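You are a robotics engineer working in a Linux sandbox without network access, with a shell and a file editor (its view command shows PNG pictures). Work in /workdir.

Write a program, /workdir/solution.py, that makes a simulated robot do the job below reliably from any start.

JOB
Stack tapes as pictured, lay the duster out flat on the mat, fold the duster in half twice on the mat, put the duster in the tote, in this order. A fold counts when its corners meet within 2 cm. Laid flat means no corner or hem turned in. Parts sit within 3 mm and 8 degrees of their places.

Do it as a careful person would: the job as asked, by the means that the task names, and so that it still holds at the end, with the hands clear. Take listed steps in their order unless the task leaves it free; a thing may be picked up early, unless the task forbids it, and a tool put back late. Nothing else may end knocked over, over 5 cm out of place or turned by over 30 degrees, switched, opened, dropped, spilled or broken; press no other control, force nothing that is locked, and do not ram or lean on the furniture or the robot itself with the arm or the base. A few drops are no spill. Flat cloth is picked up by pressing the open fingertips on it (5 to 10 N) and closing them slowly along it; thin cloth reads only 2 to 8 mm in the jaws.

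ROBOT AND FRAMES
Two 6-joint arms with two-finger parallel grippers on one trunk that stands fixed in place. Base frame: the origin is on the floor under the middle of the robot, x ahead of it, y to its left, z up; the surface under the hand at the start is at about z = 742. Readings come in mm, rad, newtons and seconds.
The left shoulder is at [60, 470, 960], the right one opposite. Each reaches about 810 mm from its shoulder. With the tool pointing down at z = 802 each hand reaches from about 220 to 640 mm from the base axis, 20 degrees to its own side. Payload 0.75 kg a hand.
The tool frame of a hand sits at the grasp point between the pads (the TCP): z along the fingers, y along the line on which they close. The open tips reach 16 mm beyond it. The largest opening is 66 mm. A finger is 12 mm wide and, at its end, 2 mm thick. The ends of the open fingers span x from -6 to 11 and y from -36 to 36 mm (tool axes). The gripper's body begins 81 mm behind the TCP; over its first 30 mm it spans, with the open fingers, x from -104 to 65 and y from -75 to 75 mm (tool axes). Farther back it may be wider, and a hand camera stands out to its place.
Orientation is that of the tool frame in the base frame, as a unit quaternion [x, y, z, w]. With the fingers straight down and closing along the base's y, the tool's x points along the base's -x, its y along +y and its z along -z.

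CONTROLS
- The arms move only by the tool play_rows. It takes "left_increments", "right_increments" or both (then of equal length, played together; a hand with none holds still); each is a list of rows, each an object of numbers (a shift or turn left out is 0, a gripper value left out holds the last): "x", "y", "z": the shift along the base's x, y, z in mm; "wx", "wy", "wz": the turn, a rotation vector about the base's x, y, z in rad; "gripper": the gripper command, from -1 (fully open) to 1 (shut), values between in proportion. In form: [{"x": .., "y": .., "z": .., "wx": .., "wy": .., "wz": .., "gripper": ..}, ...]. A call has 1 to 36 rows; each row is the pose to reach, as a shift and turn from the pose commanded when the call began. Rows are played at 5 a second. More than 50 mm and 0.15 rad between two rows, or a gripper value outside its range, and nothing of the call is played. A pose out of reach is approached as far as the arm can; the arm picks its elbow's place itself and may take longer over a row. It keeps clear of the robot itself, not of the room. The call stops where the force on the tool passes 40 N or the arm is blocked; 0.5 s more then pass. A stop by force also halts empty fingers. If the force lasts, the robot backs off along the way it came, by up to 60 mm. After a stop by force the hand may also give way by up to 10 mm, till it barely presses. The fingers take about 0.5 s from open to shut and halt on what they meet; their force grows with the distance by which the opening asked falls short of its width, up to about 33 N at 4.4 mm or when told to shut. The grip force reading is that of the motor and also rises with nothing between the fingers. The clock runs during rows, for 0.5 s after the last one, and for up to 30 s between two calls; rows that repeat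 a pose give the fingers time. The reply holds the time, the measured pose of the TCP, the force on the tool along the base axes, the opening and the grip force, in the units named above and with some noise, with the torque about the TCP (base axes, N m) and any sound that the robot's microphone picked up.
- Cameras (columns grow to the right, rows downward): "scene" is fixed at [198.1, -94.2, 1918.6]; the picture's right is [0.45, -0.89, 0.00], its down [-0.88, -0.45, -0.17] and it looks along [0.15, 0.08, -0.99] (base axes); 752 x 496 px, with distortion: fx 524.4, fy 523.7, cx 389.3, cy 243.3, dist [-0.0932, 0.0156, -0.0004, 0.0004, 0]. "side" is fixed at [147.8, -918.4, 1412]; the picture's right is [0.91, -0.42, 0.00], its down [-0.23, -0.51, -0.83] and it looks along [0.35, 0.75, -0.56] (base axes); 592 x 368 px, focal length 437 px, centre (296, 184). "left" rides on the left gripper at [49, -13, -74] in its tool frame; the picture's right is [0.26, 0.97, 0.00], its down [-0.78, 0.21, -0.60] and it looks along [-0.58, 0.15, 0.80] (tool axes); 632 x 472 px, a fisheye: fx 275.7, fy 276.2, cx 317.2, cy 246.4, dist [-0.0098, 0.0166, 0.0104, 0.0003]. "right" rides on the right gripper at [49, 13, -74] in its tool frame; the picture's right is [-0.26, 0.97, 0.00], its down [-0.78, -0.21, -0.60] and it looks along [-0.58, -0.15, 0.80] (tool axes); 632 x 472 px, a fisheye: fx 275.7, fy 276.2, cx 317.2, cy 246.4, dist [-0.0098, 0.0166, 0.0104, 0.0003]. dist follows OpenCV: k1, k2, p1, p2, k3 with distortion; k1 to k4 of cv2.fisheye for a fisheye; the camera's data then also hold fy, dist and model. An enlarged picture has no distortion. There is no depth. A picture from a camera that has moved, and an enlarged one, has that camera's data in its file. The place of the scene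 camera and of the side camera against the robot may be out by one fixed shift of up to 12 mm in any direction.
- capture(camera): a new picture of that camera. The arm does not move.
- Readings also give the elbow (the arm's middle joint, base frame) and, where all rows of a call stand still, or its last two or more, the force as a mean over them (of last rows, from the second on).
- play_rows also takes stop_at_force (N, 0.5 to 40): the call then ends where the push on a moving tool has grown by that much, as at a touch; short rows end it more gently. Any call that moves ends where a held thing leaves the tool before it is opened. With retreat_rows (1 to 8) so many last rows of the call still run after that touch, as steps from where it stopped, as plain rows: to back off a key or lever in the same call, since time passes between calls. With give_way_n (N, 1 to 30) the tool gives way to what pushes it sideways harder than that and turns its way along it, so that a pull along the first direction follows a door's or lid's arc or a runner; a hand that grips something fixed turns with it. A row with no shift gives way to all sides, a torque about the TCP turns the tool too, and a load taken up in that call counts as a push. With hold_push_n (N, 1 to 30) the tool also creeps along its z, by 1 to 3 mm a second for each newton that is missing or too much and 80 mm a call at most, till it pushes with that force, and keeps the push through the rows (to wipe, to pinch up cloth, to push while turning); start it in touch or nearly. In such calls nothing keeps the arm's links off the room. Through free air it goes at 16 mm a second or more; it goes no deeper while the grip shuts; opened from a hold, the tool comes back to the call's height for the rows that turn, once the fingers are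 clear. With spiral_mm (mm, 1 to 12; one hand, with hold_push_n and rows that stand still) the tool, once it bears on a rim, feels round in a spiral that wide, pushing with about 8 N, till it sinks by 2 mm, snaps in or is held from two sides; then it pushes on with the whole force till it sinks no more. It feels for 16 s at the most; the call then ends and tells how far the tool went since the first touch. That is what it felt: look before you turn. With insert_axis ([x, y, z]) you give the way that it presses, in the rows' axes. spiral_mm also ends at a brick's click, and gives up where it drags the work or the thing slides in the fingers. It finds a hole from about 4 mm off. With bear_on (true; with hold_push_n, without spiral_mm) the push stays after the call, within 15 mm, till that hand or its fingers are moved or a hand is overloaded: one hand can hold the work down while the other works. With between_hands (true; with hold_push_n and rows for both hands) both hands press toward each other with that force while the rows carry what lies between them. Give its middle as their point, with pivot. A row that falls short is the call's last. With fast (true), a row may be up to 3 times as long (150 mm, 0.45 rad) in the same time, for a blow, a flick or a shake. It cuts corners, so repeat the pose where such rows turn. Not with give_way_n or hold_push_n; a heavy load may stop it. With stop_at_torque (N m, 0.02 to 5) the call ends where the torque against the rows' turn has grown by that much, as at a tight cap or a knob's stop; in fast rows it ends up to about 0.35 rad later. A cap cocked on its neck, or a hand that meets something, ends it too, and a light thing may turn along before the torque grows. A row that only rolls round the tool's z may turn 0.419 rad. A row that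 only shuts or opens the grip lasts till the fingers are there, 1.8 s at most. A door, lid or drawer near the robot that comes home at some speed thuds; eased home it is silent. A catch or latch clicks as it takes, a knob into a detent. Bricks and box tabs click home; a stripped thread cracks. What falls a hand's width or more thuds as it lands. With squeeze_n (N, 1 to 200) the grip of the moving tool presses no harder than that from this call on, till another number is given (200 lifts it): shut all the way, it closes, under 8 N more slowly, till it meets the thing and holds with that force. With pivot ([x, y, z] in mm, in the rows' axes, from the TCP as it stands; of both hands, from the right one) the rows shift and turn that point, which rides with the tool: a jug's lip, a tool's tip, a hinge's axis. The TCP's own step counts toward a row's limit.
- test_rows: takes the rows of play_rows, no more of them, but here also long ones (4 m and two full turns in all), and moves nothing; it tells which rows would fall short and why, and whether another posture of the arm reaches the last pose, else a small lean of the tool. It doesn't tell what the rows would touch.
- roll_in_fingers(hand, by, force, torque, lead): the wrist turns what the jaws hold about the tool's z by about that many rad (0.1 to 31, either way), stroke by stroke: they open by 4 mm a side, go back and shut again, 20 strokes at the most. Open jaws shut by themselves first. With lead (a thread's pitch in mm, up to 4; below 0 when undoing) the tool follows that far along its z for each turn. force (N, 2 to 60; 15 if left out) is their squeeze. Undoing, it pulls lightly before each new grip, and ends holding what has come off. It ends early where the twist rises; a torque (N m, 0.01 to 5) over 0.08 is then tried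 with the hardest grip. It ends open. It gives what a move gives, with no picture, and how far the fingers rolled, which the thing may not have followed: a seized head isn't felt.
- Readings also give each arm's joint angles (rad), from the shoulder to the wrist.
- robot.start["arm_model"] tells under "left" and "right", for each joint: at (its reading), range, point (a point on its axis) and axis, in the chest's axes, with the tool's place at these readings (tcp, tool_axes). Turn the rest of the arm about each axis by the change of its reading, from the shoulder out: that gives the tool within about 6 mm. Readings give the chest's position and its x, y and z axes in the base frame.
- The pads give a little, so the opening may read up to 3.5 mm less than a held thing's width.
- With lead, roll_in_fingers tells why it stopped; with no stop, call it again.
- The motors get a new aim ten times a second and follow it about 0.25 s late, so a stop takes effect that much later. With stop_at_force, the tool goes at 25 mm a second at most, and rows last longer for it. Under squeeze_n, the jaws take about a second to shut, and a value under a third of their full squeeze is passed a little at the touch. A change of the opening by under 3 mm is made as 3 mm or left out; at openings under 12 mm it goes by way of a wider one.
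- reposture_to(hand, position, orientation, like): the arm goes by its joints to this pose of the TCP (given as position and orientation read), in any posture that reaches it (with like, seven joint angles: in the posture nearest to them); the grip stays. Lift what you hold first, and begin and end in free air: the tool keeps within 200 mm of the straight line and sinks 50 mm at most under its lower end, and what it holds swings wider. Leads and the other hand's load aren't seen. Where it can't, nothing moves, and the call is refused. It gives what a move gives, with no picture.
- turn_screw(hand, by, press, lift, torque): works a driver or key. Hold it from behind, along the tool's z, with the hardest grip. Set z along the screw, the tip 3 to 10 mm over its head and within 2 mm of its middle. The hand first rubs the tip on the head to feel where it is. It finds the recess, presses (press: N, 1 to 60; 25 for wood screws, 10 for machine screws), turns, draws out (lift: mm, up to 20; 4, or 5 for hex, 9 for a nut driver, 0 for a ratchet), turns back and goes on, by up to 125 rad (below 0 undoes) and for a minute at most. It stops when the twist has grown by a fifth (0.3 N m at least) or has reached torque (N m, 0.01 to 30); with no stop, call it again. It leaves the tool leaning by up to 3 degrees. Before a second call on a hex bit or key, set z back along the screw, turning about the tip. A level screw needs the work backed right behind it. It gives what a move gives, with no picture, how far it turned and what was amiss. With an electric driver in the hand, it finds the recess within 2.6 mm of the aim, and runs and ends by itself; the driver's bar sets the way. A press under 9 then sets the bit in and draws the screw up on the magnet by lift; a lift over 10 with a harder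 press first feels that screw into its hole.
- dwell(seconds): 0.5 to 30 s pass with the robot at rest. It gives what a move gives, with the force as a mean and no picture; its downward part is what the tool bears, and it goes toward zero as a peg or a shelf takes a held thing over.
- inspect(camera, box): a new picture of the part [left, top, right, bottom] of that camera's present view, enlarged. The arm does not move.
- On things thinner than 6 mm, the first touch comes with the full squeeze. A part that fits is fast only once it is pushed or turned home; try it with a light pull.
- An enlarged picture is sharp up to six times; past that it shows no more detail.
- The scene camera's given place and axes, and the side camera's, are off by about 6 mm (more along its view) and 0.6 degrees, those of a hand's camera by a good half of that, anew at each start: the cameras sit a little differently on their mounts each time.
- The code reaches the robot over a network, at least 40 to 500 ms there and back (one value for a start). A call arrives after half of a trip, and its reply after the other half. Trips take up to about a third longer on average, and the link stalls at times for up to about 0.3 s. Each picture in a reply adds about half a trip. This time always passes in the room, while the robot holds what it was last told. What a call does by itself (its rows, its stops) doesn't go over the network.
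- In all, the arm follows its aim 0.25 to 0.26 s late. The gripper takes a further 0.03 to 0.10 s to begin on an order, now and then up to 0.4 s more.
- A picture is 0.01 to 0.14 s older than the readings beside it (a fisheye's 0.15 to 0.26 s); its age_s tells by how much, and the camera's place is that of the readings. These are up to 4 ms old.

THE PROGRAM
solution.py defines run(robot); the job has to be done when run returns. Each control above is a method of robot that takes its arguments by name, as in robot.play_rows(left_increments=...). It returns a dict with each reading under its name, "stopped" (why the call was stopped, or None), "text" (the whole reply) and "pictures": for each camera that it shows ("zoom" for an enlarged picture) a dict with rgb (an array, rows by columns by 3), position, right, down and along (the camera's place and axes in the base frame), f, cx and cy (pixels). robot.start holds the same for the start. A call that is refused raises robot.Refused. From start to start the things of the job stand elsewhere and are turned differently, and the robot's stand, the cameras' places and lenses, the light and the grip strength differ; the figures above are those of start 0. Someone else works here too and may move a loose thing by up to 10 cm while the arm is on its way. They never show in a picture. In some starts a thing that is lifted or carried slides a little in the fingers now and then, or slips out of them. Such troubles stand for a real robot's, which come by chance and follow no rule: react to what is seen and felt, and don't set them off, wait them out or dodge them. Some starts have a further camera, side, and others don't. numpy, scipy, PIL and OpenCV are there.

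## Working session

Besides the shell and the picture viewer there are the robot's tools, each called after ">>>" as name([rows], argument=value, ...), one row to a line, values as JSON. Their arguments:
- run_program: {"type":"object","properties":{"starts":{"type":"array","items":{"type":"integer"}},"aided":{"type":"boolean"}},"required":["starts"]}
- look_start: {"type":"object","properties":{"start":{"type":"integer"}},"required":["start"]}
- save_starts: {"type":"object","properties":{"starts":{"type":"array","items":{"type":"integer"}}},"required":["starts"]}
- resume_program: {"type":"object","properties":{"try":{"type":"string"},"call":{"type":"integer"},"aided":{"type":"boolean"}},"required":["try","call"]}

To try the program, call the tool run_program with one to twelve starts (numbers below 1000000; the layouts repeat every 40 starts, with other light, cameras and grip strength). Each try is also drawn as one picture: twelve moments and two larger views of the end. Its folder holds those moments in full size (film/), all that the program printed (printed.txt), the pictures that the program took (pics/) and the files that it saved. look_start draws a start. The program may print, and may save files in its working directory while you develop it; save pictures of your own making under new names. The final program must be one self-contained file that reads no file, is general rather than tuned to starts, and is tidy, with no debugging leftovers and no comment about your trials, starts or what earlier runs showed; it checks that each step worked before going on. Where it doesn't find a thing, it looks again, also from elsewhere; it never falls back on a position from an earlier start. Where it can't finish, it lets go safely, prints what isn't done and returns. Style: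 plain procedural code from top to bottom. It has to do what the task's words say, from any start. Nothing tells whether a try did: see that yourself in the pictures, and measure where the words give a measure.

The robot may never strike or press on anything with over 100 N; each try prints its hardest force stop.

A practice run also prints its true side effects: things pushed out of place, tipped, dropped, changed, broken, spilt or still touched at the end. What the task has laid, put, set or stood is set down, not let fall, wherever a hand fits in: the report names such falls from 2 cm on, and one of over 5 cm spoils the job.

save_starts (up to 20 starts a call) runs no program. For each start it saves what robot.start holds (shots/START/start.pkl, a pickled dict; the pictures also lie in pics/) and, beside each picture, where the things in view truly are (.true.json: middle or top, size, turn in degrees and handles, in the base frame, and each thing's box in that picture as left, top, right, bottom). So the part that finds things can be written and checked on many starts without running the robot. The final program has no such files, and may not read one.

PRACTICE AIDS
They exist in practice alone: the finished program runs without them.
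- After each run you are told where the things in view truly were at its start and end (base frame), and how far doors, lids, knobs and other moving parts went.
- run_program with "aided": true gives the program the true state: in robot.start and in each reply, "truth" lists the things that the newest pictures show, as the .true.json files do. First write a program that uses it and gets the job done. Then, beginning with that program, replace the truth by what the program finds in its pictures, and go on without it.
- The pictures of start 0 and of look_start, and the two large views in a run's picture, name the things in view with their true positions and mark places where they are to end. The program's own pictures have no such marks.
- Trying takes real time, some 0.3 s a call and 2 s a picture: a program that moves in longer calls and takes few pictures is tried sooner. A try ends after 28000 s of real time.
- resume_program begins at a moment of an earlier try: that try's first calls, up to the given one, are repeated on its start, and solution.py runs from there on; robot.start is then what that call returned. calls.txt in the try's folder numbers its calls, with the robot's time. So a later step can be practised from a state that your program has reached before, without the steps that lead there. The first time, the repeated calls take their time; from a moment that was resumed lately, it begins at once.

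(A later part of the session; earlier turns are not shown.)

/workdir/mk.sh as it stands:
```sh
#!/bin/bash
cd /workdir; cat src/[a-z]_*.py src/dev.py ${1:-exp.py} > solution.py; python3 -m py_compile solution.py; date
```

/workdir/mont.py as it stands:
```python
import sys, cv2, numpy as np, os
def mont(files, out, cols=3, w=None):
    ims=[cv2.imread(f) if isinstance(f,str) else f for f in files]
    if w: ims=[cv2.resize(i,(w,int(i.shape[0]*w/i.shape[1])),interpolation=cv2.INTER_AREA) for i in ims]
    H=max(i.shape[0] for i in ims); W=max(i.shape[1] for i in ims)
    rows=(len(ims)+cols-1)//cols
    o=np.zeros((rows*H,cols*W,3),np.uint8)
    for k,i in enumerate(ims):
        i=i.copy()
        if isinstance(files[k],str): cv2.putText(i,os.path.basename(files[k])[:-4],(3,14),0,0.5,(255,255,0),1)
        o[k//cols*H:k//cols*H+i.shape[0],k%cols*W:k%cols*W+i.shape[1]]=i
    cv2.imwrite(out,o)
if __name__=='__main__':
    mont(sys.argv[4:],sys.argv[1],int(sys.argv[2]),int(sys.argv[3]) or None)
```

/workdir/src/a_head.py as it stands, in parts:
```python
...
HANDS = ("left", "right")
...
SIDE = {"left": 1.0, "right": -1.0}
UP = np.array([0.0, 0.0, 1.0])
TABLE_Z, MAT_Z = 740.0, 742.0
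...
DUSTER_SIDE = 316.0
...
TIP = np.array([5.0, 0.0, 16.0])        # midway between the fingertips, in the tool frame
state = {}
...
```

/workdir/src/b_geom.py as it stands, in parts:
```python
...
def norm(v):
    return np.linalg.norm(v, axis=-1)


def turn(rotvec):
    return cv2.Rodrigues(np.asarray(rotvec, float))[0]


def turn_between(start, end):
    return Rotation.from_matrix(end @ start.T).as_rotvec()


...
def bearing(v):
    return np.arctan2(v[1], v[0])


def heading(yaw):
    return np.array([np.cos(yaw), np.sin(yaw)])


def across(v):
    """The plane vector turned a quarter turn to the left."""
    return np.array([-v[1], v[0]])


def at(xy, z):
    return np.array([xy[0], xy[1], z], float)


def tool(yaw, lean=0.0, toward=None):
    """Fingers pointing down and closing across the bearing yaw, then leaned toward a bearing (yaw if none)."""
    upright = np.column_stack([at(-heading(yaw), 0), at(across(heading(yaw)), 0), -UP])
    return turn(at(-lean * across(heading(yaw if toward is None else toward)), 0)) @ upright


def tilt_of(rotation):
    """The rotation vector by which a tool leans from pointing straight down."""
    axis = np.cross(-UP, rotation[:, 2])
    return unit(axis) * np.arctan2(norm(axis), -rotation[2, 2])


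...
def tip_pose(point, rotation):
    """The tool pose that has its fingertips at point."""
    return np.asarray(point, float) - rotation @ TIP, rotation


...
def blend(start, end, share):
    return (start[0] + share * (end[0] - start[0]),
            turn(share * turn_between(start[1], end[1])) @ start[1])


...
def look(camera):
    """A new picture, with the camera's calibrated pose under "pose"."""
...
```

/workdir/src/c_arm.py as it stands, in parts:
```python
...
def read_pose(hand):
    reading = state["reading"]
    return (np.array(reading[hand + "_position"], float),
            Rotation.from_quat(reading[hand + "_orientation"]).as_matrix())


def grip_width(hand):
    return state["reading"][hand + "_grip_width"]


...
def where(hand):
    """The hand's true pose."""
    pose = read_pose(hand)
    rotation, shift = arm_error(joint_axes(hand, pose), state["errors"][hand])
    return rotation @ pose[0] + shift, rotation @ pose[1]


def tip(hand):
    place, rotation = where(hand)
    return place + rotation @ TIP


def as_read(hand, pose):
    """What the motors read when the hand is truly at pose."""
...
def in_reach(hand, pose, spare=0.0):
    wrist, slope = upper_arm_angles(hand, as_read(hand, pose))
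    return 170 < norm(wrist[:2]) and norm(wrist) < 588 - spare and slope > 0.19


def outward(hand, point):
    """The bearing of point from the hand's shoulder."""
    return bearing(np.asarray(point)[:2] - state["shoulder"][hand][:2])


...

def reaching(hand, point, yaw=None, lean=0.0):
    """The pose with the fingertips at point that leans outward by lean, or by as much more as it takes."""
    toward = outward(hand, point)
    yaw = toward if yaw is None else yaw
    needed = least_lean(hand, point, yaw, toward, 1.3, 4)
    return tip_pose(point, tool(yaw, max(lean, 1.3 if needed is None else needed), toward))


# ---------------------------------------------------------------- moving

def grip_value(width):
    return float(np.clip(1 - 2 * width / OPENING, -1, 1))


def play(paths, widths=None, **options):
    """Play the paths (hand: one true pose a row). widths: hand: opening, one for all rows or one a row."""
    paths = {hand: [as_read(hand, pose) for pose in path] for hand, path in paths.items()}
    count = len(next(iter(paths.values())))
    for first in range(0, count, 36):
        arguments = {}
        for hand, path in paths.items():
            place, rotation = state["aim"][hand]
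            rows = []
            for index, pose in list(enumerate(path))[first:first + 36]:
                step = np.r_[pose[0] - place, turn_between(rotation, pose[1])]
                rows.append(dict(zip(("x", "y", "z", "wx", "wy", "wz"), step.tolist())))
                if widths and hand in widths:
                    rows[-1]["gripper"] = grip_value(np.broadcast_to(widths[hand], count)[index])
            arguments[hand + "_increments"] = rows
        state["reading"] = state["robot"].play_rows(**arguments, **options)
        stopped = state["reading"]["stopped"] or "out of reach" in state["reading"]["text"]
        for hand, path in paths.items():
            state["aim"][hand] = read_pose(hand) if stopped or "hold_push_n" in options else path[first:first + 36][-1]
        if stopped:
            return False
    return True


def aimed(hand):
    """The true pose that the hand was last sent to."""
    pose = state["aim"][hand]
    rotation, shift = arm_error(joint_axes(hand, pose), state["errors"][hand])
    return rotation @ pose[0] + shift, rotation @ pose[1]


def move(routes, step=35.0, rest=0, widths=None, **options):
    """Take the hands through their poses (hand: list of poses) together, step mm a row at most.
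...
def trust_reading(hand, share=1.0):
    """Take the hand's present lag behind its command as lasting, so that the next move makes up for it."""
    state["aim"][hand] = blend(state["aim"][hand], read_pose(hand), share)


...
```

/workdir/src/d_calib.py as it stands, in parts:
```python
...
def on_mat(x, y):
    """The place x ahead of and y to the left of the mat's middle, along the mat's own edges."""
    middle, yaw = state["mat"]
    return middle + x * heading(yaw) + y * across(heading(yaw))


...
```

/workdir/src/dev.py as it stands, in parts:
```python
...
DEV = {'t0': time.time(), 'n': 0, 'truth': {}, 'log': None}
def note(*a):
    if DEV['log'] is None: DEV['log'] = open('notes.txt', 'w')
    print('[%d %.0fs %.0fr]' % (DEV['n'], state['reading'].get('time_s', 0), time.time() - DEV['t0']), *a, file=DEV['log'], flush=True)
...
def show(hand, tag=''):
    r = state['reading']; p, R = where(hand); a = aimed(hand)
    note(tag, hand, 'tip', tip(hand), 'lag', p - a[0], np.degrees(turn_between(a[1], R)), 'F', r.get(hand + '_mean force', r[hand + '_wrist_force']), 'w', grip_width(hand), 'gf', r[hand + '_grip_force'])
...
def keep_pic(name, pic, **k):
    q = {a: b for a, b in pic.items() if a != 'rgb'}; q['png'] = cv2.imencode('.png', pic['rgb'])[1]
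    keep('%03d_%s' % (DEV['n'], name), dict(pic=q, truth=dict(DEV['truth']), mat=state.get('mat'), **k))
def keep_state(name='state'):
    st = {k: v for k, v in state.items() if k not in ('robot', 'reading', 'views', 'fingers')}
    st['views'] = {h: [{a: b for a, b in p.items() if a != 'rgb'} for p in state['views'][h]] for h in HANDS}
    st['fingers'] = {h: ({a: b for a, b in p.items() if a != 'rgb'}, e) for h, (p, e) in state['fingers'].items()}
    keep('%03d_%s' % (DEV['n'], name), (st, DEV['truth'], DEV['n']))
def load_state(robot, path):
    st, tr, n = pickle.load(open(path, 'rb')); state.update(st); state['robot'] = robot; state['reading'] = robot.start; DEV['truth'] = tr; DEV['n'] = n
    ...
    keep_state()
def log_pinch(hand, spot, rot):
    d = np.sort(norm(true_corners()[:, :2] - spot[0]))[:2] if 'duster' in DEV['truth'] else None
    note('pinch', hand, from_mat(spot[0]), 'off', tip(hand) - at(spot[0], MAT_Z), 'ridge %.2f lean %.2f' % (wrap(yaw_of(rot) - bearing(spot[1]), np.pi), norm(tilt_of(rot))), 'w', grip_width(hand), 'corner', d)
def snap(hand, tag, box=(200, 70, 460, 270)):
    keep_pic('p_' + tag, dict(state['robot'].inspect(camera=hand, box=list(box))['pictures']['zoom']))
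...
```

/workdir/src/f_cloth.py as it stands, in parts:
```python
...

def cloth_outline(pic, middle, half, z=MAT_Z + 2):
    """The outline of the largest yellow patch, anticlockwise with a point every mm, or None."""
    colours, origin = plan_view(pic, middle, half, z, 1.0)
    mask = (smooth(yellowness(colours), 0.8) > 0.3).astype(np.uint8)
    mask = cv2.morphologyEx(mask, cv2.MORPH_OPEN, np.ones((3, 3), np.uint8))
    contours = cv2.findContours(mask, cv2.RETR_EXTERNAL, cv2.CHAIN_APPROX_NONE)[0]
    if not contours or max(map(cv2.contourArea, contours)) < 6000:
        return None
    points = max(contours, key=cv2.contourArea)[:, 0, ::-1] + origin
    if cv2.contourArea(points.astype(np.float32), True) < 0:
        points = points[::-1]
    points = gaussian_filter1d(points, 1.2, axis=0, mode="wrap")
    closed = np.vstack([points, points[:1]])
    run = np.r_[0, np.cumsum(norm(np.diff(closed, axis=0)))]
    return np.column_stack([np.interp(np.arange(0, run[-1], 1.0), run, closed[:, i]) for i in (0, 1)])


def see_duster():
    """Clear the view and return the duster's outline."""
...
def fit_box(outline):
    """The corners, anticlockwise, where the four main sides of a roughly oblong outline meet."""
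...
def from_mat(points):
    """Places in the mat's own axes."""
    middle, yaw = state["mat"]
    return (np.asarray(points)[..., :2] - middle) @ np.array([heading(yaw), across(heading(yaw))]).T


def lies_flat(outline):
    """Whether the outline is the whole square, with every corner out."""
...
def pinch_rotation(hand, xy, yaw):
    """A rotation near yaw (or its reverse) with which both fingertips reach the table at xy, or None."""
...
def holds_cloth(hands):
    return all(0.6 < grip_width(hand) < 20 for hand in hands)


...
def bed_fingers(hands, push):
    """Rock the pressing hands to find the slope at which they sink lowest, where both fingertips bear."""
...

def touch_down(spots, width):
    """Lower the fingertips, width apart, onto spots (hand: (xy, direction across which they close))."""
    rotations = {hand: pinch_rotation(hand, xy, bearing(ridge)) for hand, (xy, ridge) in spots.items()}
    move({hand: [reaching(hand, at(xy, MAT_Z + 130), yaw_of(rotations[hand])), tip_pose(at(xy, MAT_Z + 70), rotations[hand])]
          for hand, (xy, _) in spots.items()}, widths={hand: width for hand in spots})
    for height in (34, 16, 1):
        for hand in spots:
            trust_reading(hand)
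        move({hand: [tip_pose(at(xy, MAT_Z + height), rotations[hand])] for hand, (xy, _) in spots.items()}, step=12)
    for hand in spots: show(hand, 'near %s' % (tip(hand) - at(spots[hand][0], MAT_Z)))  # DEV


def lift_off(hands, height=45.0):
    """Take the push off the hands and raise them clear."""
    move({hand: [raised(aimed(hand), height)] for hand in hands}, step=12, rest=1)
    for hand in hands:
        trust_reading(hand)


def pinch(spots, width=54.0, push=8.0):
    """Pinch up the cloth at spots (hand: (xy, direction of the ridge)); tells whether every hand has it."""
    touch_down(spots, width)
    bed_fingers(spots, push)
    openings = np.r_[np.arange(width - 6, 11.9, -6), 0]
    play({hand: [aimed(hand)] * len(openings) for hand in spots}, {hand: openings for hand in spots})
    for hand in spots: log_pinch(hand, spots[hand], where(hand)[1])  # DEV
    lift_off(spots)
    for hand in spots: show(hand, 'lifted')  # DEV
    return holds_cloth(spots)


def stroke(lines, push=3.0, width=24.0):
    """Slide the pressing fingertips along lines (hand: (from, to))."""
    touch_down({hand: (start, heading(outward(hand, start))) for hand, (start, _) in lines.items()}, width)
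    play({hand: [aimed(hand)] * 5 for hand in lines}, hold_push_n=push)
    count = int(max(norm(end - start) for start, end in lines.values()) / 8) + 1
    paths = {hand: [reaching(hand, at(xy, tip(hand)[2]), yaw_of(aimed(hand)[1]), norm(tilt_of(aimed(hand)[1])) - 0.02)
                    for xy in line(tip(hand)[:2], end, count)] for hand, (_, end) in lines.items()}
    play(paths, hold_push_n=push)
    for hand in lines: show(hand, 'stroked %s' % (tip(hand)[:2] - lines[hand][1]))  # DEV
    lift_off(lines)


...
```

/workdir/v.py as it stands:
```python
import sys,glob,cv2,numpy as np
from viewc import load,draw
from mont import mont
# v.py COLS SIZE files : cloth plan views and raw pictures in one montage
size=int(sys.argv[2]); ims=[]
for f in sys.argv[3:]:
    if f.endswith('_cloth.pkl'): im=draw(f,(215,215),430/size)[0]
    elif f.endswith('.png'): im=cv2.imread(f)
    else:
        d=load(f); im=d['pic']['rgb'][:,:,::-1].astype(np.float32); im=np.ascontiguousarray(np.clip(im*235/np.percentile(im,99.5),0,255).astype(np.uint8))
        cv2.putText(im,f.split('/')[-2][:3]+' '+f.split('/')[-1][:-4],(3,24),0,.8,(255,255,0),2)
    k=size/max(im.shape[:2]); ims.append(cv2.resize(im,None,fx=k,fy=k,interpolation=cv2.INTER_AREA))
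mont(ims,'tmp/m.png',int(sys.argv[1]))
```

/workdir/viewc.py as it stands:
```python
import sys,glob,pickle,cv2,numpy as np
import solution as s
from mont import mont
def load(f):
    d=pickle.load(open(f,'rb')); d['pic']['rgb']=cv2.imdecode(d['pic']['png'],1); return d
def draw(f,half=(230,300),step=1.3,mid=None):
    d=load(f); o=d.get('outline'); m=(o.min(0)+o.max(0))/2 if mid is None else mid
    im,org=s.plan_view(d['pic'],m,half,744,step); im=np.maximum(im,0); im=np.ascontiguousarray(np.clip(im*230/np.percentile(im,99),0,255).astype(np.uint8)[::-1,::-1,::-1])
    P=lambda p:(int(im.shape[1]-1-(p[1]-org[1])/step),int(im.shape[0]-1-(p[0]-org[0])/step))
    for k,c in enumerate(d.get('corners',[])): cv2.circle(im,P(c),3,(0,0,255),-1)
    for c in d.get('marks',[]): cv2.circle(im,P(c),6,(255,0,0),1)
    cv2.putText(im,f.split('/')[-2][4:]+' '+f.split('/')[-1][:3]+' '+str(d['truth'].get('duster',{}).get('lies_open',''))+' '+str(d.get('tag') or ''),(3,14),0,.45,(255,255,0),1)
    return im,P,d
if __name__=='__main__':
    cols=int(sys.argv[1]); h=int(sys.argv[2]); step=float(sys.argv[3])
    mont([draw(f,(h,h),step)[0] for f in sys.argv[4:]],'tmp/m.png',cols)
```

View /workdir/runs/023_start0/film.png

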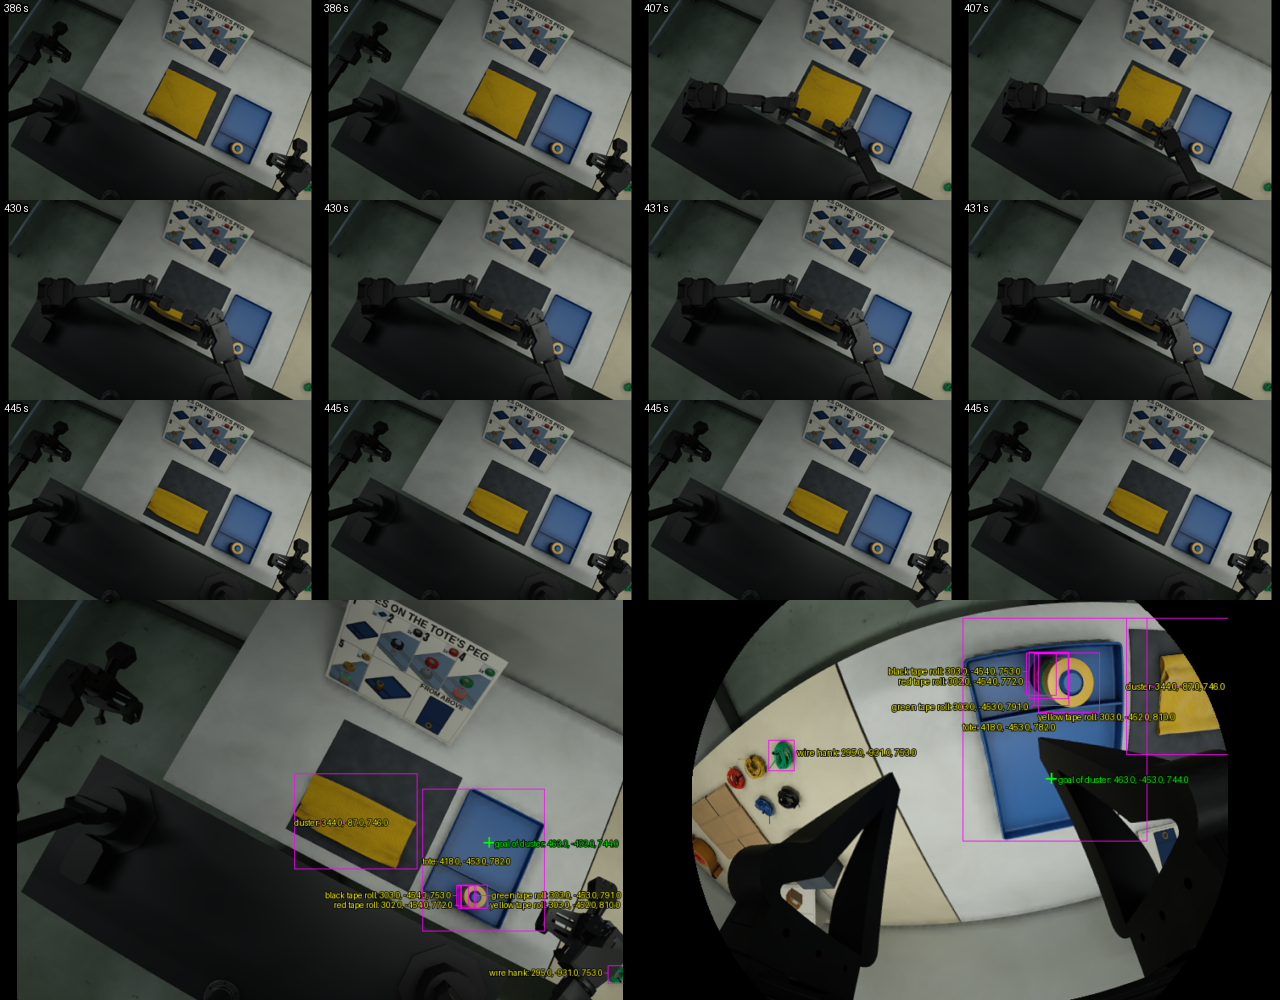

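```bash
cd /workdir && python3 - <<'E'
p='src/f_cloth.py'; s=open(p).read()
a=s.index('def touch_down('); b=s.index('def lift_off(')
s=s[:a]+'''def hover(grips, width):
    """Bring the fingertips, width apart, over their places (hand: (xy, rotation))."""
    routes = {}
    for hand, (xy, rotation) in grips.items():
        above = at(xy - 90 * rotation[:2, 2], MAT_Z + 140)
        routes[hand] = [leaning(hand, above, rotation), tip_pose(at(xy, MAT_Z + 60), rotation)]
    move(routes, rest=1, widths={hand: width for hand in grips})


def touch_down(grips):
    """Lower the fingertips onto their places (hand: (xy, rotation))."""
    for height in (32, 15, 1):
        for hand in grips:
            trust_reading(hand)
        move({hand: [tip_pose(at(xy, MAT_Z + height), rotation)] for hand, (xy, rotation) in grips.items()}, step=12)
    for hand in grips: show(hand, 'near %s' % (tip(hand) - at(grips[hand][0], MAT_Z)))  # DEV


'''+s[b:]
a=s.index('def pinch(spots'); b=s.index('    play({hand: [aimed(hand)] * 5 for hand in lines}')
s=s[:a]+'''def pinch(grips, push=8.0):
    """Pinch up the cloth under the hovering hands (hand: (xy, rotation)); tells whether every hand has it."""
    touch_down(grips)
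    bed_fingers(grips, push)
    openings = np.r_[np.arange(max(map(grip_width, grips)) - 6, 11, -6), 0]
    play({hand: [aimed(hand)] * len(openings) for hand in grips}, {hand: openings for hand in grips})
    for hand in grips: log_pinch(hand, grips[hand])  # DEV
    lift_off(grips)
    for hand in grips: show(hand, 'lifted')  # DEV
    return holds_cloth(grips)


def stroke(lines, push=3.0, width=24.0):
    """Slide the pressing fingertips along lines (hand: (from, to))."""
    grips = {hand: (start, pinch_rotation(hand, start, outward(hand, start))) for hand, (start, _) in lines.items()}
    hover(grips, width)
    touch_down(grips)
'''+s[b:]
open(p,'w').write(s)
p='src/c_arm.py'; s=open(p).read()
a=s.index('def reaching('); b=s.index('# ---------------------------------------------------------------- moving')
s=s[:a]+'''def leaning(hand, point, rotation):
    """The pose with the fingertips at point in this rotation, leaned outward as far as it takes to reach."""
    axis = at(-across(heading(outward(hand, point))), 0)
    for lean in np.arange(0, 1.3, 0.04):
        pose = tip_pose(point, turn(lean * axis) @ rotation)
        if in_reach(hand, pose, 4):
            break
    return pose


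def reaching(hand, point, yaw=None, lean=0.0):
    """The pose with the fingertips at point that leans outward by lean, or by as much more as it takes."""
    toward = outward(hand, point)
    return leaning(hand, point, tool(toward if yaw is None else yaw, lean, toward))


'''+s[b:]
open(p,'w').write(s)
p='src/dev.py'; s=open(p).read()
a=s.index('def log_pinch'); b=s.index('def snap')
s=s[:a]+'''def log_pinch(hand, grip):
    note('pinch', hand, from_mat(grip[0]), 'off', tip(hand) - at(grip[0], MAT_Z), 'lean %.2f' % norm(tilt_of(where(hand)[1])), 'w', grip_width(hand))
'''+s[b:]
open(p,'w').write(s)
E
cat > src/g_fold.py <<'E'
# ---------------------------------------------------------------- folding

def corner_in(pic, guess, out, side, z=MAT_Z + 2):
    """Where a picture shows the corner that is expected at guess, with edges facing out and side; or None."""
    outline = cloth_outline(pic, guess - 15 * (out + side), 70, z, 1500)
    if outline is None:
        return None
    local = (outline - guess) @ np.array([out, side]).T
    inside = local[local.sum(1).argmax()] - local
    edges = [local[(abs(inside[:, 1 - i] - 14) < 7) & (inside[:, i] < 25), i] for i in (0, 1)]
    if min(map(len, edges)) == 0:
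        return None
    return guess + edges[0].max() * out + edges[1].max() * side


def hem_points(middle, yaw, span):
    """Where the two hands hold a hem from which the cloth runs off at the bearing yaw."""
    return {hand: middle + SIDE[hand] * span / 2 * np.r_[across(heading(yaw)), 0][:len(middle)] for hand in HANDS}


def hem_rotation(hand, yaw, lean):
    """The hand's rotation on such a hem: closing across it, and leaning along it so that the wrists keep apart."""
    return tool(yaw - SIDE[hand] * np.pi / 2, lean)


def carry_hem(stops, span, lean, step=25.0, rest=0):
    """Take the held hem through stops (its middle, yaw); tells whether both hands still have it."""
    move({hand: [leaning(hand, hem_points(middle, yaw, span)[hand], hem_rotation(hand, yaw, lean)) for middle, yaw in stops]
          for hand in HANDS}, step, rest)
    return holds_cloth(HANDS)


def take_hem(corners, lean):
    """Take a hem by its corners (hand: xy), the outer fingers sweeping it up from the mat."""
    yaw = bearing(corners["left"] - corners["right"]) - np.pi / 2
    way, along = heading(yaw), across(heading(yaw))

    def grips():
        return {hand: (corners[hand] + DEV.get('deep', 16) * way - 12 * SIDE[hand] * along, hem_rotation(hand, yaw, lean)) for hand in HANDS}

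    hover(grips(), DEV.get('width', 42))
    for hand in HANDS:
        pic = look(hand)
        seen = corner_in(pic, corners[hand], -way, SIDE[hand] * along)
        note('corner', hand, None if seen is None else seen - corners[hand]); keep_pic('p_hover' + hand, pic)  # DEV
        if seen is None or norm(seen - corners[hand]) > 15:
            return False
        corners = {**corners, hand: seen}
    return pinch(grips())


def drape(middle, yaw, lean):
    """Hang the cloth up by the held hem and lay it down doubled over, as an oblong round middle."""
    held = tip("left") - tip("right")
    span, start_yaw = norm(held[:2]) - 3, bearing(held) - np.pi / 2
    way, along = heading(yaw), across(heading(yaw))
    free, half = DUSTER_SIDE - 16, DUSTER_SIDE / 2
    hem = middle - half / 2 * way

    def over(ahead, height):
        return at(hem + ahead * way, MAT_Z + height), yaw

    start, top = (tip("left") + tip("right")) / 2, over(-25, free + 25)[0]
    shares = np.linspace(0.15, 1, 7)
    rise = [(start + (top - start) * (s ** 2, s ** 2, min(1, 1.3 * s)), start_yaw + (yaw - start_yaw) * s ** 2) for s in shares]
    carry_hem(rise, span, lean, 30, 5)
    for hand in HANDS: show(hand, 'top'); trust_reading(hand, 0.5)  # DEV
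    carry_hem([over(-25, free + 3), over(15, free - 15), over(50, free - 35), over(half + 10, free - half)], span, lean, 18, 2)
    bottom = {}
    for hand, guess in hem_points(hem, yaw, span + 27).items():
        pic = look(hand)
        bottom[hand] = corner_in(pic, guess, -way, SIDE[hand] * along)
        keep_pic('p_mid' + hand, pic); note('bottom', hand, (bottom[hand] - guess) @ np.array([way, along]).T if bottom[hand] is not None else None)  # DEV
    keep_state('mid')  # DEV
    hem = (bottom["left"] + bottom["right"]) / 2
    yaw = bearing(bottom["left"] - bottom["right"]) - np.pi / 2
    way = heading(yaw)
    carry_hem([over(half - 10, free - half - 10), over(45, 42)], span, lean, 18)
    for ahead, height in ((26, 22), (15, 12)):
        for hand in HANDS:
            trust_reading(hand)
        carry_hem([over(ahead, height)], span, lean, 10, 1)
    for hand in HANDS: show(hand, 'low %s' % ((tip(hand) - hem_points(over(15, 12)[0], yaw, span)[hand]) @ turn(yaw * UP))); snap(hand, 'low' + hand)  # DEV
    keep_state('low')  # DEV
    release()


def release(hands=HANDS, width=30.0):
    """Open the fingers slowly and draw the hands back, up and apart."""
    steps = np.linspace(14, width, 3)
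    play({hand: [aimed(hand)] * len(steps) for hand in hands}, {hand: steps for hand in hands})
    routes = {}
    for hand in hands:
        place, rotation = aimed(hand)
        point = place + rotation @ TIP
        routes[hand] = [leaning(hand, point + 45 * UP, rotation), leaning(hand, point + at(-130 * rotation[:2, 2], 110), rotation)]
    move(routes, 20)
E
python3 - <<'E'
p='/workdir/src/f_cloth.py'; s=open(p).read()
s=s.replace('def cloth_outline(pic, middle, half, z=MAT_Z + 2):','def cloth_outline(pic, middle, half, z=MAT_Z + 2, least_area=6000):').replace('max(map(cv2.contourArea, contours)) < 6000','max(map(cv2.contourArea, contours)) < least_area')
open(p,'w').write(s)
E
cat > exp.py <<'E'
@guarded
def run(robot):
    load_state(robot, '/workdir/runs/022_start0/261_held.pkl')
    drape(on_mat(8, 0), np.radians(50), 0.0)
    o = see_duster(); lies_flat(o)
E
./mk.sh
```

```text
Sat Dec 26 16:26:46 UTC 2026
```

>>> resume_program(try="022_start0", call=261, aided=true)

```text
start 0: the program ran to its end; ended at 452 s after 14 calls; force stops 0; side effects: none; picture: runs/024_start0/film.png
truly, at the start (base frame, mm): black tape roll middle [372.0, 129.0, 749.0], turned 34.0 degrees; red tape roll middle [277.0, 145.0, 749.0], turned 92.0 degrees; green tape roll middle [330.0, 399.0, 749.0], turned 91.0 degrees; yellow tape roll middle [356.0, 279.0, 749.0], turned -162.0 degrees; duster middle [538.0, 201.0, 758.0], its own corners [[592.0, 240.0, 741.0], [631.0, 174.0, 754.0], [463.0, 193.0, 741.0], [465.0, 296.0, 741.0]], 26% lying open; mat top [418.0, -118.0, 742.0], turned -90.0 degrees; tote top [463.0, -453.0, 744.0], turned -90.0 degrees
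truly, at the end (base frame, mm): black tape roll middle [303.0, -454.0, 753.0], turned -43.0 degrees; red tape roll middle [302.0, -454.0, 772.0], turned 24.0 degrees; green tape roll middle [303.0, -453.0, 791.0], turned -19.0 degrees; yellow tape roll middle [303.0, -452.0, 810.0], turned 106.0 degrees; duster middle [406.0, -135.0, 745.0], its own corners [[488.0, -287.0, 743.0], [494.0, -281.0, 743.0], [240.0, -99.0, 743.0], [242.0, -105.0, 748.0]], 49% lying open; mat top [418.0, -118.0, 742.0], turned -90.0 degrees; tote top [463.0, -453.0, 744.0], turned -90.0 degrees; tote middle [418.0, -453.0, 782.0], turned -90.0 degrees; wire hank middle [295.0, -931.0, 753.0], turned 90.0 degrees
```

```bash
cd /workdir && cut -c1-200 runs/024_start0/notes.txt; python3 v.py 3 400 runs/024_start0/*_p_*.pkl runs/024_start0/*_cloth.pkl
```

```text
[262 432s 14r] top left tip [ 252.8 -112.1 1073. ] lag [ 4.6 -4.6  6.1] [ 0.8 -0.8  0.9] F [-1.38, 5.97, -1.43] w 2.5 gf 6.0
[262 432s 14r] top right tip [ 474.3 -291.8 1068.1] lag [1.9 4.3 1.2] [ 0.7  1.  -0.4] F [-8.65, -3.43, -5.0] w 7.6 gf 30.7
[264 436s 25r] bottom left [-27.7  -2.6]
[265 436s 27r] bottom right [-7.1  2.2]
[268 442s 41r] low [-3.  -1.4 13.1] left tip [ 255.3 -100.7  767.1] lag [-0.7 -3.  13.1] [-1.2 -0.4 -0. ] F [-3.6, 13.7, 2.1] w 2.5 gf 5.8
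[269 442s 43r] low [-0.  -0.3  3.5] right tip [ 492.7 -271.1  757.5] lag [ 0.1 -0.2  3.5] [ 0.1 -0.2 -0.1] F [8.4, 5.2, -3.2] w 6.8 gf 27.6
[275 451s 56r] cloth open 0.49 0.49 [[70, -169, 743], [76, -163, 743], [-178, 19, 743], [-176, 13, 748]]
[275 451s 56r] flat? open 0.488 sides [153.8 311.3 155.4 315.9] gaps [4.6 1.6 1.3 3.5] stray 4.8 at [[-181.0, 12.0], [71.0, -170.0], [163.0, -45.0], [-94.0, 138.0]]
```

View /workdir/tmp/m.png

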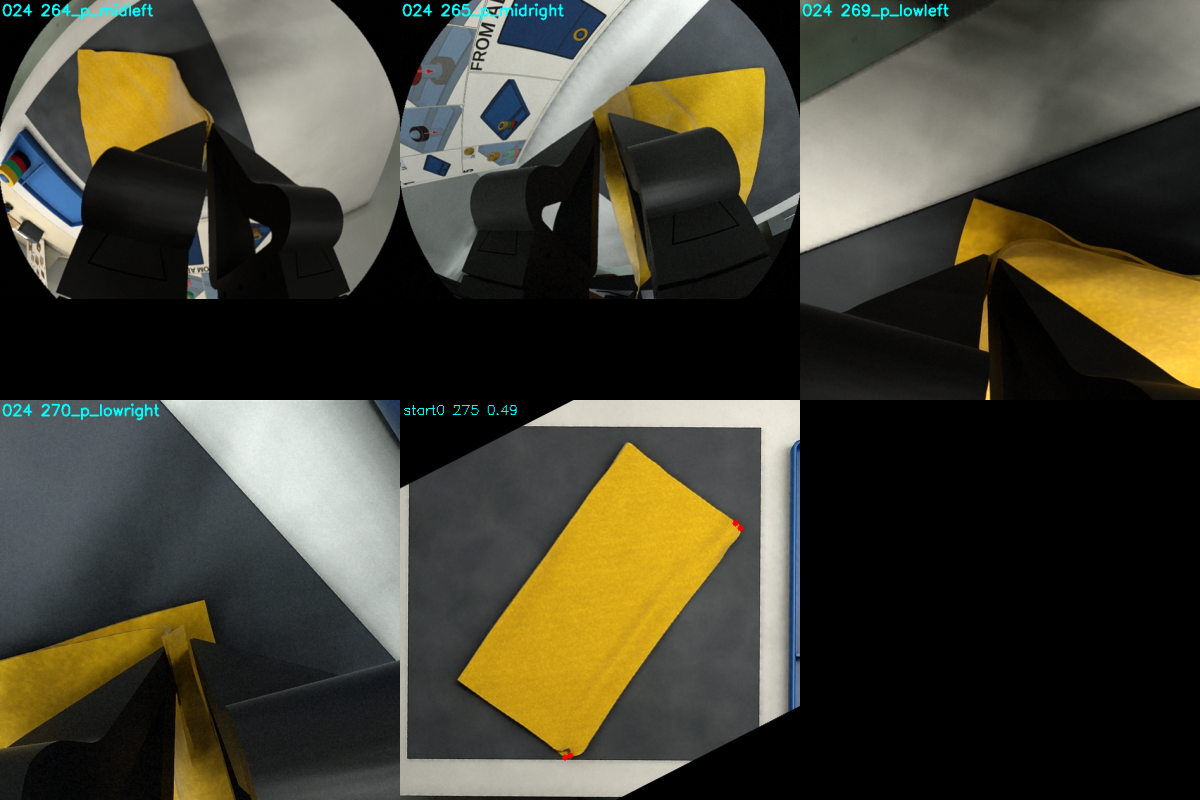

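```bash
cd /workdir && cat >> src/dev.py <<'E'
def probe(poses):
    args = {}
    for h, pose in poses.items():
        pose = as_read(h, pose); place, rot = state['aim'][h]
        args[h + '_increments'] = [dict(zip(("x", "y", "z", "wx", "wy", "wz"), np.r_[pose[0] - place, turn_between(rot, pose[1])].tolist()))]
    return state['robot'].r.test_rows(**args)['text'][:230].replace('\n', ' | ')
def short_end(o):
    c = fit_box(o); sides = [(c[k], c[k - 1]) for k in range(4) if norm(c[k] - c[k - 1]) < 230]
    a, b = min(sides, key=lambda s: s[0][0] + s[1][0])
    return dict(left=a, right=b) if a[1] > b[1] else dict(left=b, right=a)
E
cat > exp.py <<'E'
@guarded
def run(robot):
    load_state(robot, '/workdir/runs/024_start0/275_state.pkl')
    for x in (200, 230, 260):
        for z in (0, 150, 330):
            note(x, z, probe({'right': tip_pose(at((x, -90), MAT_Z + z), hem_rotation('right', np.radians(-40), 0.45))}))
    for lean in (0, .2, .3, .45):
        note('both', lean, probe({h: tip_pose(hem_points(at((350, -30), MAT_Z + 20), 0, 130)[h], hem_rotation(h, 0, lean)) for h in HANDS}))
    o = see_duster()
    ok = take_hem(short_end(o), 0.45)
    note(ok)
    for h in HANDS: snap(h, h)
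    keep_state('held')
    if ok: drape(on_mat(-40, 70), 0.0, 0.45)
    else: release()
    o = see_duster(); lies_flat(o)
E
./mk.sh
```

```text
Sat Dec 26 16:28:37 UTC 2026
```

>>> resume_program(try="024_start0", call=275, aided=true)

```text
start 0: the program ran to its end; ended at 465 s after 24 calls; force stops 0; side effects: duster is still touched; picture: runs/025_start0/film.png
truly, at the start (base frame, mm): black tape roll middle [372.0, 129.0, 749.0], turned 34.0 degrees; red tape roll middle [277.0, 145.0, 749.0], turned 92.0 degrees; green tape roll middle [330.0, 399.0, 749.0], turned 91.0 degrees; yellow tape roll middle [356.0, 279.0, 749.0], turned -162.0 degrees; duster middle [538.0, 201.0, 758.0], its own corners [[592.0, 240.0, 741.0], [631.0, 174.0, 754.0], [463.0, 193.0, 741.0], [465.0, 296.0, 741.0]], 26% lying open; mat top [418.0, -118.0, 742.0], turned -90.0 degrees; tote top [463.0, -453.0, 744.0], turned -90.0 degrees
truly, at the end (base frame, mm): black tape roll middle [303.0, -454.0, 753.0], turned -43.0 degrees; red tape roll middle [302.0, -454.0, 772.0], turned 24.0 degrees; green tape roll middle [303.0, -453.0, 791.0], turned -19.0 degrees; yellow tape roll middle [303.0, -452.0, 810.0], turned 106.0 degrees; duster middle [406.0, -135.0, 745.0], its own corners [[488.0, -287.0, 743.0], [494.0, -281.0, 743.0], [240.0, -99.0, 743.0], [242.0, -104.0, 748.0]], 49% lying open; mat top [418.0, -118.0, 742.0], turned -90.0 degrees; tote top [463.0, -453.0, 744.0], turned -90.0 degrees; tote middle [418.0, -453.0, 782.0], turned -90.0 degrees; tote leaflet middle [774.0, -32.0, 873.0], turned -94.0 degrees
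EXC Refused('row 1 steps farther than a row can; nothing moved') (53, '_answer')
```

```bash
cd /workdir && cut -c1-230 runs/025_start0/notes.txt; python3 v.py 5 300 runs/025_start0/*_p_*.pkl runs/025_start0/*_cloth.pkl
```

```text
[275 452s 51r] 200 0 right hand would fall short: row 1 (row 1: the arm would meet the robot's body; short by 111.0 mm and 0.192 rad; no clear posture reaches the last pose from here)
[275 452s 51r] 200 150 every row is in reach
[275 452s 51r] 200 330 every row is in reach
[275 452s 52r] 230 0 right hand would fall short: row 1 (row 1: the arm would meet the robot's body; short by 72.0 mm and 0.122 rad; no clear posture reaches the last pose from here; it does with the tool turned by [-0.384, 0.349,
[275 452s 52r] 230 150 every row is in reach
[275 452s 52r] 230 330 every row is in reach
[275 452s 52r] 260 0 every row is in reach
[275 452s 52r] 260 150 every row is in reach
[275 452s 52r] 260 330 every row is in reach
[275 452s 53r] both 0 right hand would fall short: row 1 (row 1: the arm would meet the other arm; short by 7.0 mm and 0.017 rad; another posture of the arm reaches the last pose)
[275 452s 53r] both 0.2 every row is in reach
[275 452s 53r] both 0.3 every row is in reach
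[275 452s 53r] both 0.45 every row is in reach
[277 452s 55r] cloth open 0.49 0.49 [[70, -169, 743], [76, -163, 743], [-178, 19, 743], [-176, 13, 748]]
[279 459s 60r] corner left [-4.2 -6.3]
[280 459s 61r] corner right [-1.9  0.1]
[282 460s 63r] said: right hand out of reach, approached as far as the arm can: row 2 (row 2: the arm would meet the robot's body; short by 7.0 mm and 0.0 rad)
[283 461s 65r] said: right hand out of reach, approached as far as the arm can: row 1 (row 1: the arm would meet the robot's body; short by 11.0 mm and 0.0 rad)
[283 462s 65r] near [-0.2  0.1  8.4] left tip [328.3  -8.8 750.4] lag [0. 0. 0.] [0. 0. 0.] F [0.6, -0.8, 3.4] w 41.4 gf 0.1
[283 462s 65r] near [ 0.3  3.3 24.4] right tip [ 256.5 -105.3  766.4] lag [0. 0. 0.] [0. 0. 0.] F [0.6, 0.8, 2.4] w 41.8 gf 0.0
[286 465s 73r] Traceback (most recent call last):
  File "solution.py", line 1542, in g
    try: f(Spy(robot))
         ~^^^^^^^^^^^^
  File "solution.py", line 1579, in run
    ok = take_hem(short_end(o), 0.45)
  File "solution.py", line 1441, in take_hem
    return pinch(grips())
  File "solution.py", line 1164, in pinch
    bed_fingers(grips, push)
    ~~~~~~~~~~~^^^^^^^^^^^^^
  File "solution.py", line 1123, in bed_fingers
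    up, down = (press({hand: rolls[hand] + rock for hand in hands}, push) for rock in (0.065, -0.065))
    ^^^^^^^^
  File "solution.py", line 1123, in <genexpr>
    up, down = (press({hand: rolls[hand] + rock for hand in hands}, push) for rock in (0.065, -0.065))
                ~~~~~^^^^^^^^^^^^^^^^^^^^^^^^^^^^^^^^^^^^^^^^^^^^^^^^^^^^
  File "solution.py", line 1114, in press
    play(paths, hold_push_n=push)
    ~~~~^^^^^^^^^^^^^^^^^^^^^^^^^
  File "solution.py", line 340, in play
    state["reading"] = state["robot"].play_rows(**arguments, **options)
                       ~~~~~~~~~~~~~~~~~~~~~~~~^^^^^^^^^^^^^^^^^^^^^^^^
  File "solution.py", line 1503, in g
    r = f(**k)
           ~~~~~~~~~~~~^^
Refused: row 1 steps farther than a row can; nothing moved
```

View /workdir/tmp/m.png

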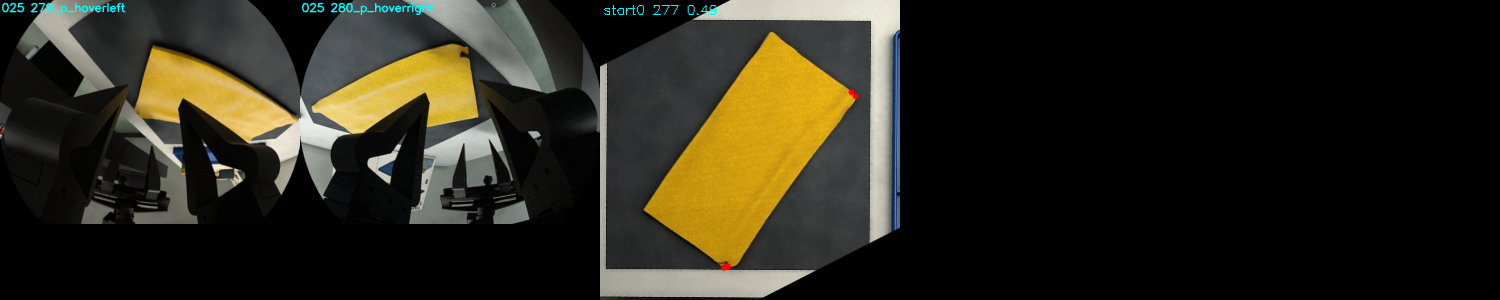

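```bash
cd /workdir && python3 - <<'E'
p='src/c_arm.py'; s=open(p).read()
a=s.index('def play('); b=s.index('def aimed(')
s=s[:a]+'''def play(paths, widths=None, **options):
    """Play the paths (hand: one true pose a row). widths: hand: opening, one for all rows or one a row."""
    count = len(next(iter(paths.values())))
    rows = []
    for index in range(count):
        last = rows[-1][1] if rows else state["aim"]
        poses = {hand: as_read(hand, path[index]) for hand, path in paths.items()}
        parts = 1 + int(max(max(norm(poses[hand][0] - last[hand][0]) / 49, norm(turn_between(last[hand][1], poses[hand][1])) / 0.147)
                            for hand in paths))
        rows += [(index, {hand: blend(last[hand], poses[hand], (part + 1) / parts) for hand in paths}) for part in range(parts)]
    for first in range(0, len(rows), 36):
        arguments = {hand + "_increments": [] for hand in paths}
        for index, poses in rows[first:first + 36]:
            for hand, pose in poses.items():
                place, rotation = state["aim"][hand]
                row = dict(zip(("x", "y", "z", "wx", "wy", "wz"), np.r_[pose[0] - place, turn_between(rotation, pose[1])].tolist()))
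                if widths and hand in widths:
                    row["gripper"] = grip_value(np.broadcast_to(widths[hand], count)[index])
                arguments[hand + "_increments"].append(row)
        state["reading"] = state["robot"].play_rows(**arguments, **options)
        stopped = state["reading"]["stopped"] or "out of reach" in state["reading"]["text"]
        for hand in paths:
            state["aim"][hand] = read_pose(hand) if stopped or "hold_push_n" in options else poses[hand]
        if stopped:
            return False
    return True


'''+s[b:]
open(p,'w').write(s)
p='src/g_fold.py'; s=open(p).read()
s=s.replace('''    hem = middle - half / 2 * way

''','''    hem = middle - (half / 2 - 17) * way

''').replace("hem_points(hem, yaw, span + 27)","hem_points(hem - 17 * way, yaw, span + 27)")
open(p,'w').write(s)
E
cat > exp.py <<'E'
@guarded
def run(robot):
    load_state(robot, '/workdir/runs/022_start0/261_held.pkl')
    drape(on_mat(8, 0), np.radians(42), 0.0)
    o = see_duster(); lies_flat(o)
    ok = take_hem(short_end(o), 0.3)
    note(ok)
    for h in HANDS: snap(h, h)
    keep_state('held')
    if ok: drape(on_mat(-40, 70), 0.0, 0.3)
    else: release()
    o = see_duster(); lies_flat(o)
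E
./mk.sh
```

```text
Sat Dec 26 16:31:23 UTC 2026
```

>>> resume_program(try="022_start0", call=261, aided=true)

```text
start 0: the program ran to its end; ended at 491 s after 37 calls; force stops 0; side effects: none; picture: runs/026_start0/film.png
truly, at the start (base frame, mm): black tape roll middle [372.0, 129.0, 749.0], turned 34.0 degrees; red tape roll middle [277.0, 145.0, 749.0], turned 92.0 degrees; green tape roll middle [330.0, 399.0, 749.0], turned 91.0 degrees; yellow tape roll middle [356.0, 279.0, 749.0], turned -162.0 degrees; duster middle [538.0, 201.0, 758.0], its own corners [[592.0, 240.0, 741.0], [631.0, 174.0, 754.0], [463.0, 193.0, 741.0], [465.0, 296.0, 741.0]], 26% lying open; mat top [418.0, -118.0, 742.0], turned -90.0 degrees; tote top [463.0, -453.0, 744.0], turned -90.0 degrees
truly, at the end (base frame, mm): black tape roll middle [303.0, -454.0, 753.0], turned -43.0 degrees; red tape roll middle [302.0, -454.0, 772.0], turned 24.0 degrees; green tape roll middle [303.0, -453.0, 791.0], turned -19.0 degrees; yellow tape roll middle [303.0, -452.0, 810.0], turned 106.0 degrees; duster middle [407.0, -118.0, 746.0], its own corners [[445.0, -279.0, 743.0], [485.0, -276.0, 743.0], [255.0, -62.0, 743.0], [257.0, -51.0, 743.0]], 52% lying open; mat top [418.0, -118.0, 742.0], turned -90.0 degrees; tote top [463.0, -453.0, 744.0], turned -90.0 degrees; tote leaflet middle [774.0, -32.0, 873.0], turned -94.0 degrees; tote middle [418.0, -453.0, 782.0], turned -90.0 degrees
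```

```bash
cd /workdir && grep -v -e '  got' -e ' bed ' runs/026_start0/notes.txt | cut -c1-200 ; python3 v.py 5 300 $(ls runs/026_start0/*_{p_*,cloth}.pkl | sort | tail -n +5)
```

```text
[262 431s 13r] top left tip [ 269.3  -76.2 1074. ] lag [ 4.7 -5.   7. ] [ 1.  -0.9  0.6] F [-3.59, 11.24, -4.69] w 2.5 gf 6.0
[262 431s 13r] top right tip [ 463.5 -284.4 1067.3] lag [3.1 5.  0.4] [ 0.7  0.8 -0.3] F [-8.98, -4.01, -5.52] w 7.6 gf 31.1
[264 436s 25r] bottom left [-11.8  -2.5]
[265 436s 26r] bottom right [12.3  2.7]
[268 442s 42r] low [ 1.4 -0.8 -0.9] left tip [274.3 -62.4 753.1] lag [ 1.5  0.5 -0.9] [-0.3 -0.2  0.1] F [-4.0, 12.5, 2.7] w 2.5 gf 5.9
[269 442s 43r] low [0.3 0.7 3.2] right tip [ 484.8 -264.6  757.2] lag [-0.3  0.8  3.2] [-0.2  0.1  0.1] F [8.5, 5.3, -3.3] w 6.8 gf 28.1
[275 450s 57r] cloth open 0.49 0.49 [[61, -161, 743], [67, -158, 743], [-162, 56, 743], [-156, 55, 747]]
[275 450s 57r] flat? open 0.486 sides [155.3 310.3 154.9 314.3] gaps [2.7 2.  0.5 4. ] stray 2.8 at [[-162.0, 52.0], [62.0, -163.0], [169.0, -51.0], [-58.0, 167.0]]
[277 457s 61r] corner left [-5.9 -6.3]
[278 457s 62r] corner right [-1.6  2.4]
[281 460s 66r] said: left hand out of reach, approached as far as the arm can: row 1 (row 1: the arm would meet the other arm; short by 11.0 mm and 0.0 rad)
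[281 460s 66r] near [24.7 13.4 15.3] left tip [385.1  32.3 757.3] lag [0. 0. 0.] [0. 0. 0.] F [9.4, 16.1, 2.7] w 41.8 gf 0.1
[281 460s 66r] near [ 3.5 -2.9 11.5] right tip [279.2 -71.9 753.5] lag [0. 0. 0.] [0. 0. 0.] F [-7.8, -19.3, 2.8] w 42.1 gf 0.1
[290 484s 124r] pinch left [-59.7 140.7] off [21.   8.7  2.8] lean 0.32 w 0.0
[290 484s 124r] pinch right [-143.8   52.3] off [-0.8  4.4  6.1] lean 0.33 w 3.6
[291 486s 128r] lifted left tip [377.6  29.2 773.9] lag [0. 0. 0.] [ 0. -0.  0.] F [15.6, 6.5, -2.5] w 0.0 gf 0.0
[291 486s 128r] lifted right tip [270.6 -70.3 778.9] lag [0. 0. 0.] [-0.  0.  0.] F [-7.0, -10.9, -7.6] w 3.2 gf 10.0
[291 486s 128r] False
[295 488s 134r] said: left hand out of reach, approached as far as the arm can: row 3 (row 3: the arm would meet the other arm; short by 8.0 mm and 0.0 rad)
[296 489s 135r] said: left hand out of reach, approached as far as the arm can: row 1 (row 1: the arm would meet the other arm; short by 21.0 mm and 0.087 rad) | right hand out of reach, approached as
[298 490s 137r] cloth open 0.40 0.52 [[27, -161, 743], [67, -158, 743], [-163, 56, 743], [-161, 67, 743]]
[298 490s 137r] flat? open 0.397 sides [144.1 283.  180.9 250.8] gaps [25.2 36.6  3.3 16. ] stray 30.4 at [[-132.0, 31.0], [37.0, -196.0], [154.0, -59.0], [-20.0, 122.0]]
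```

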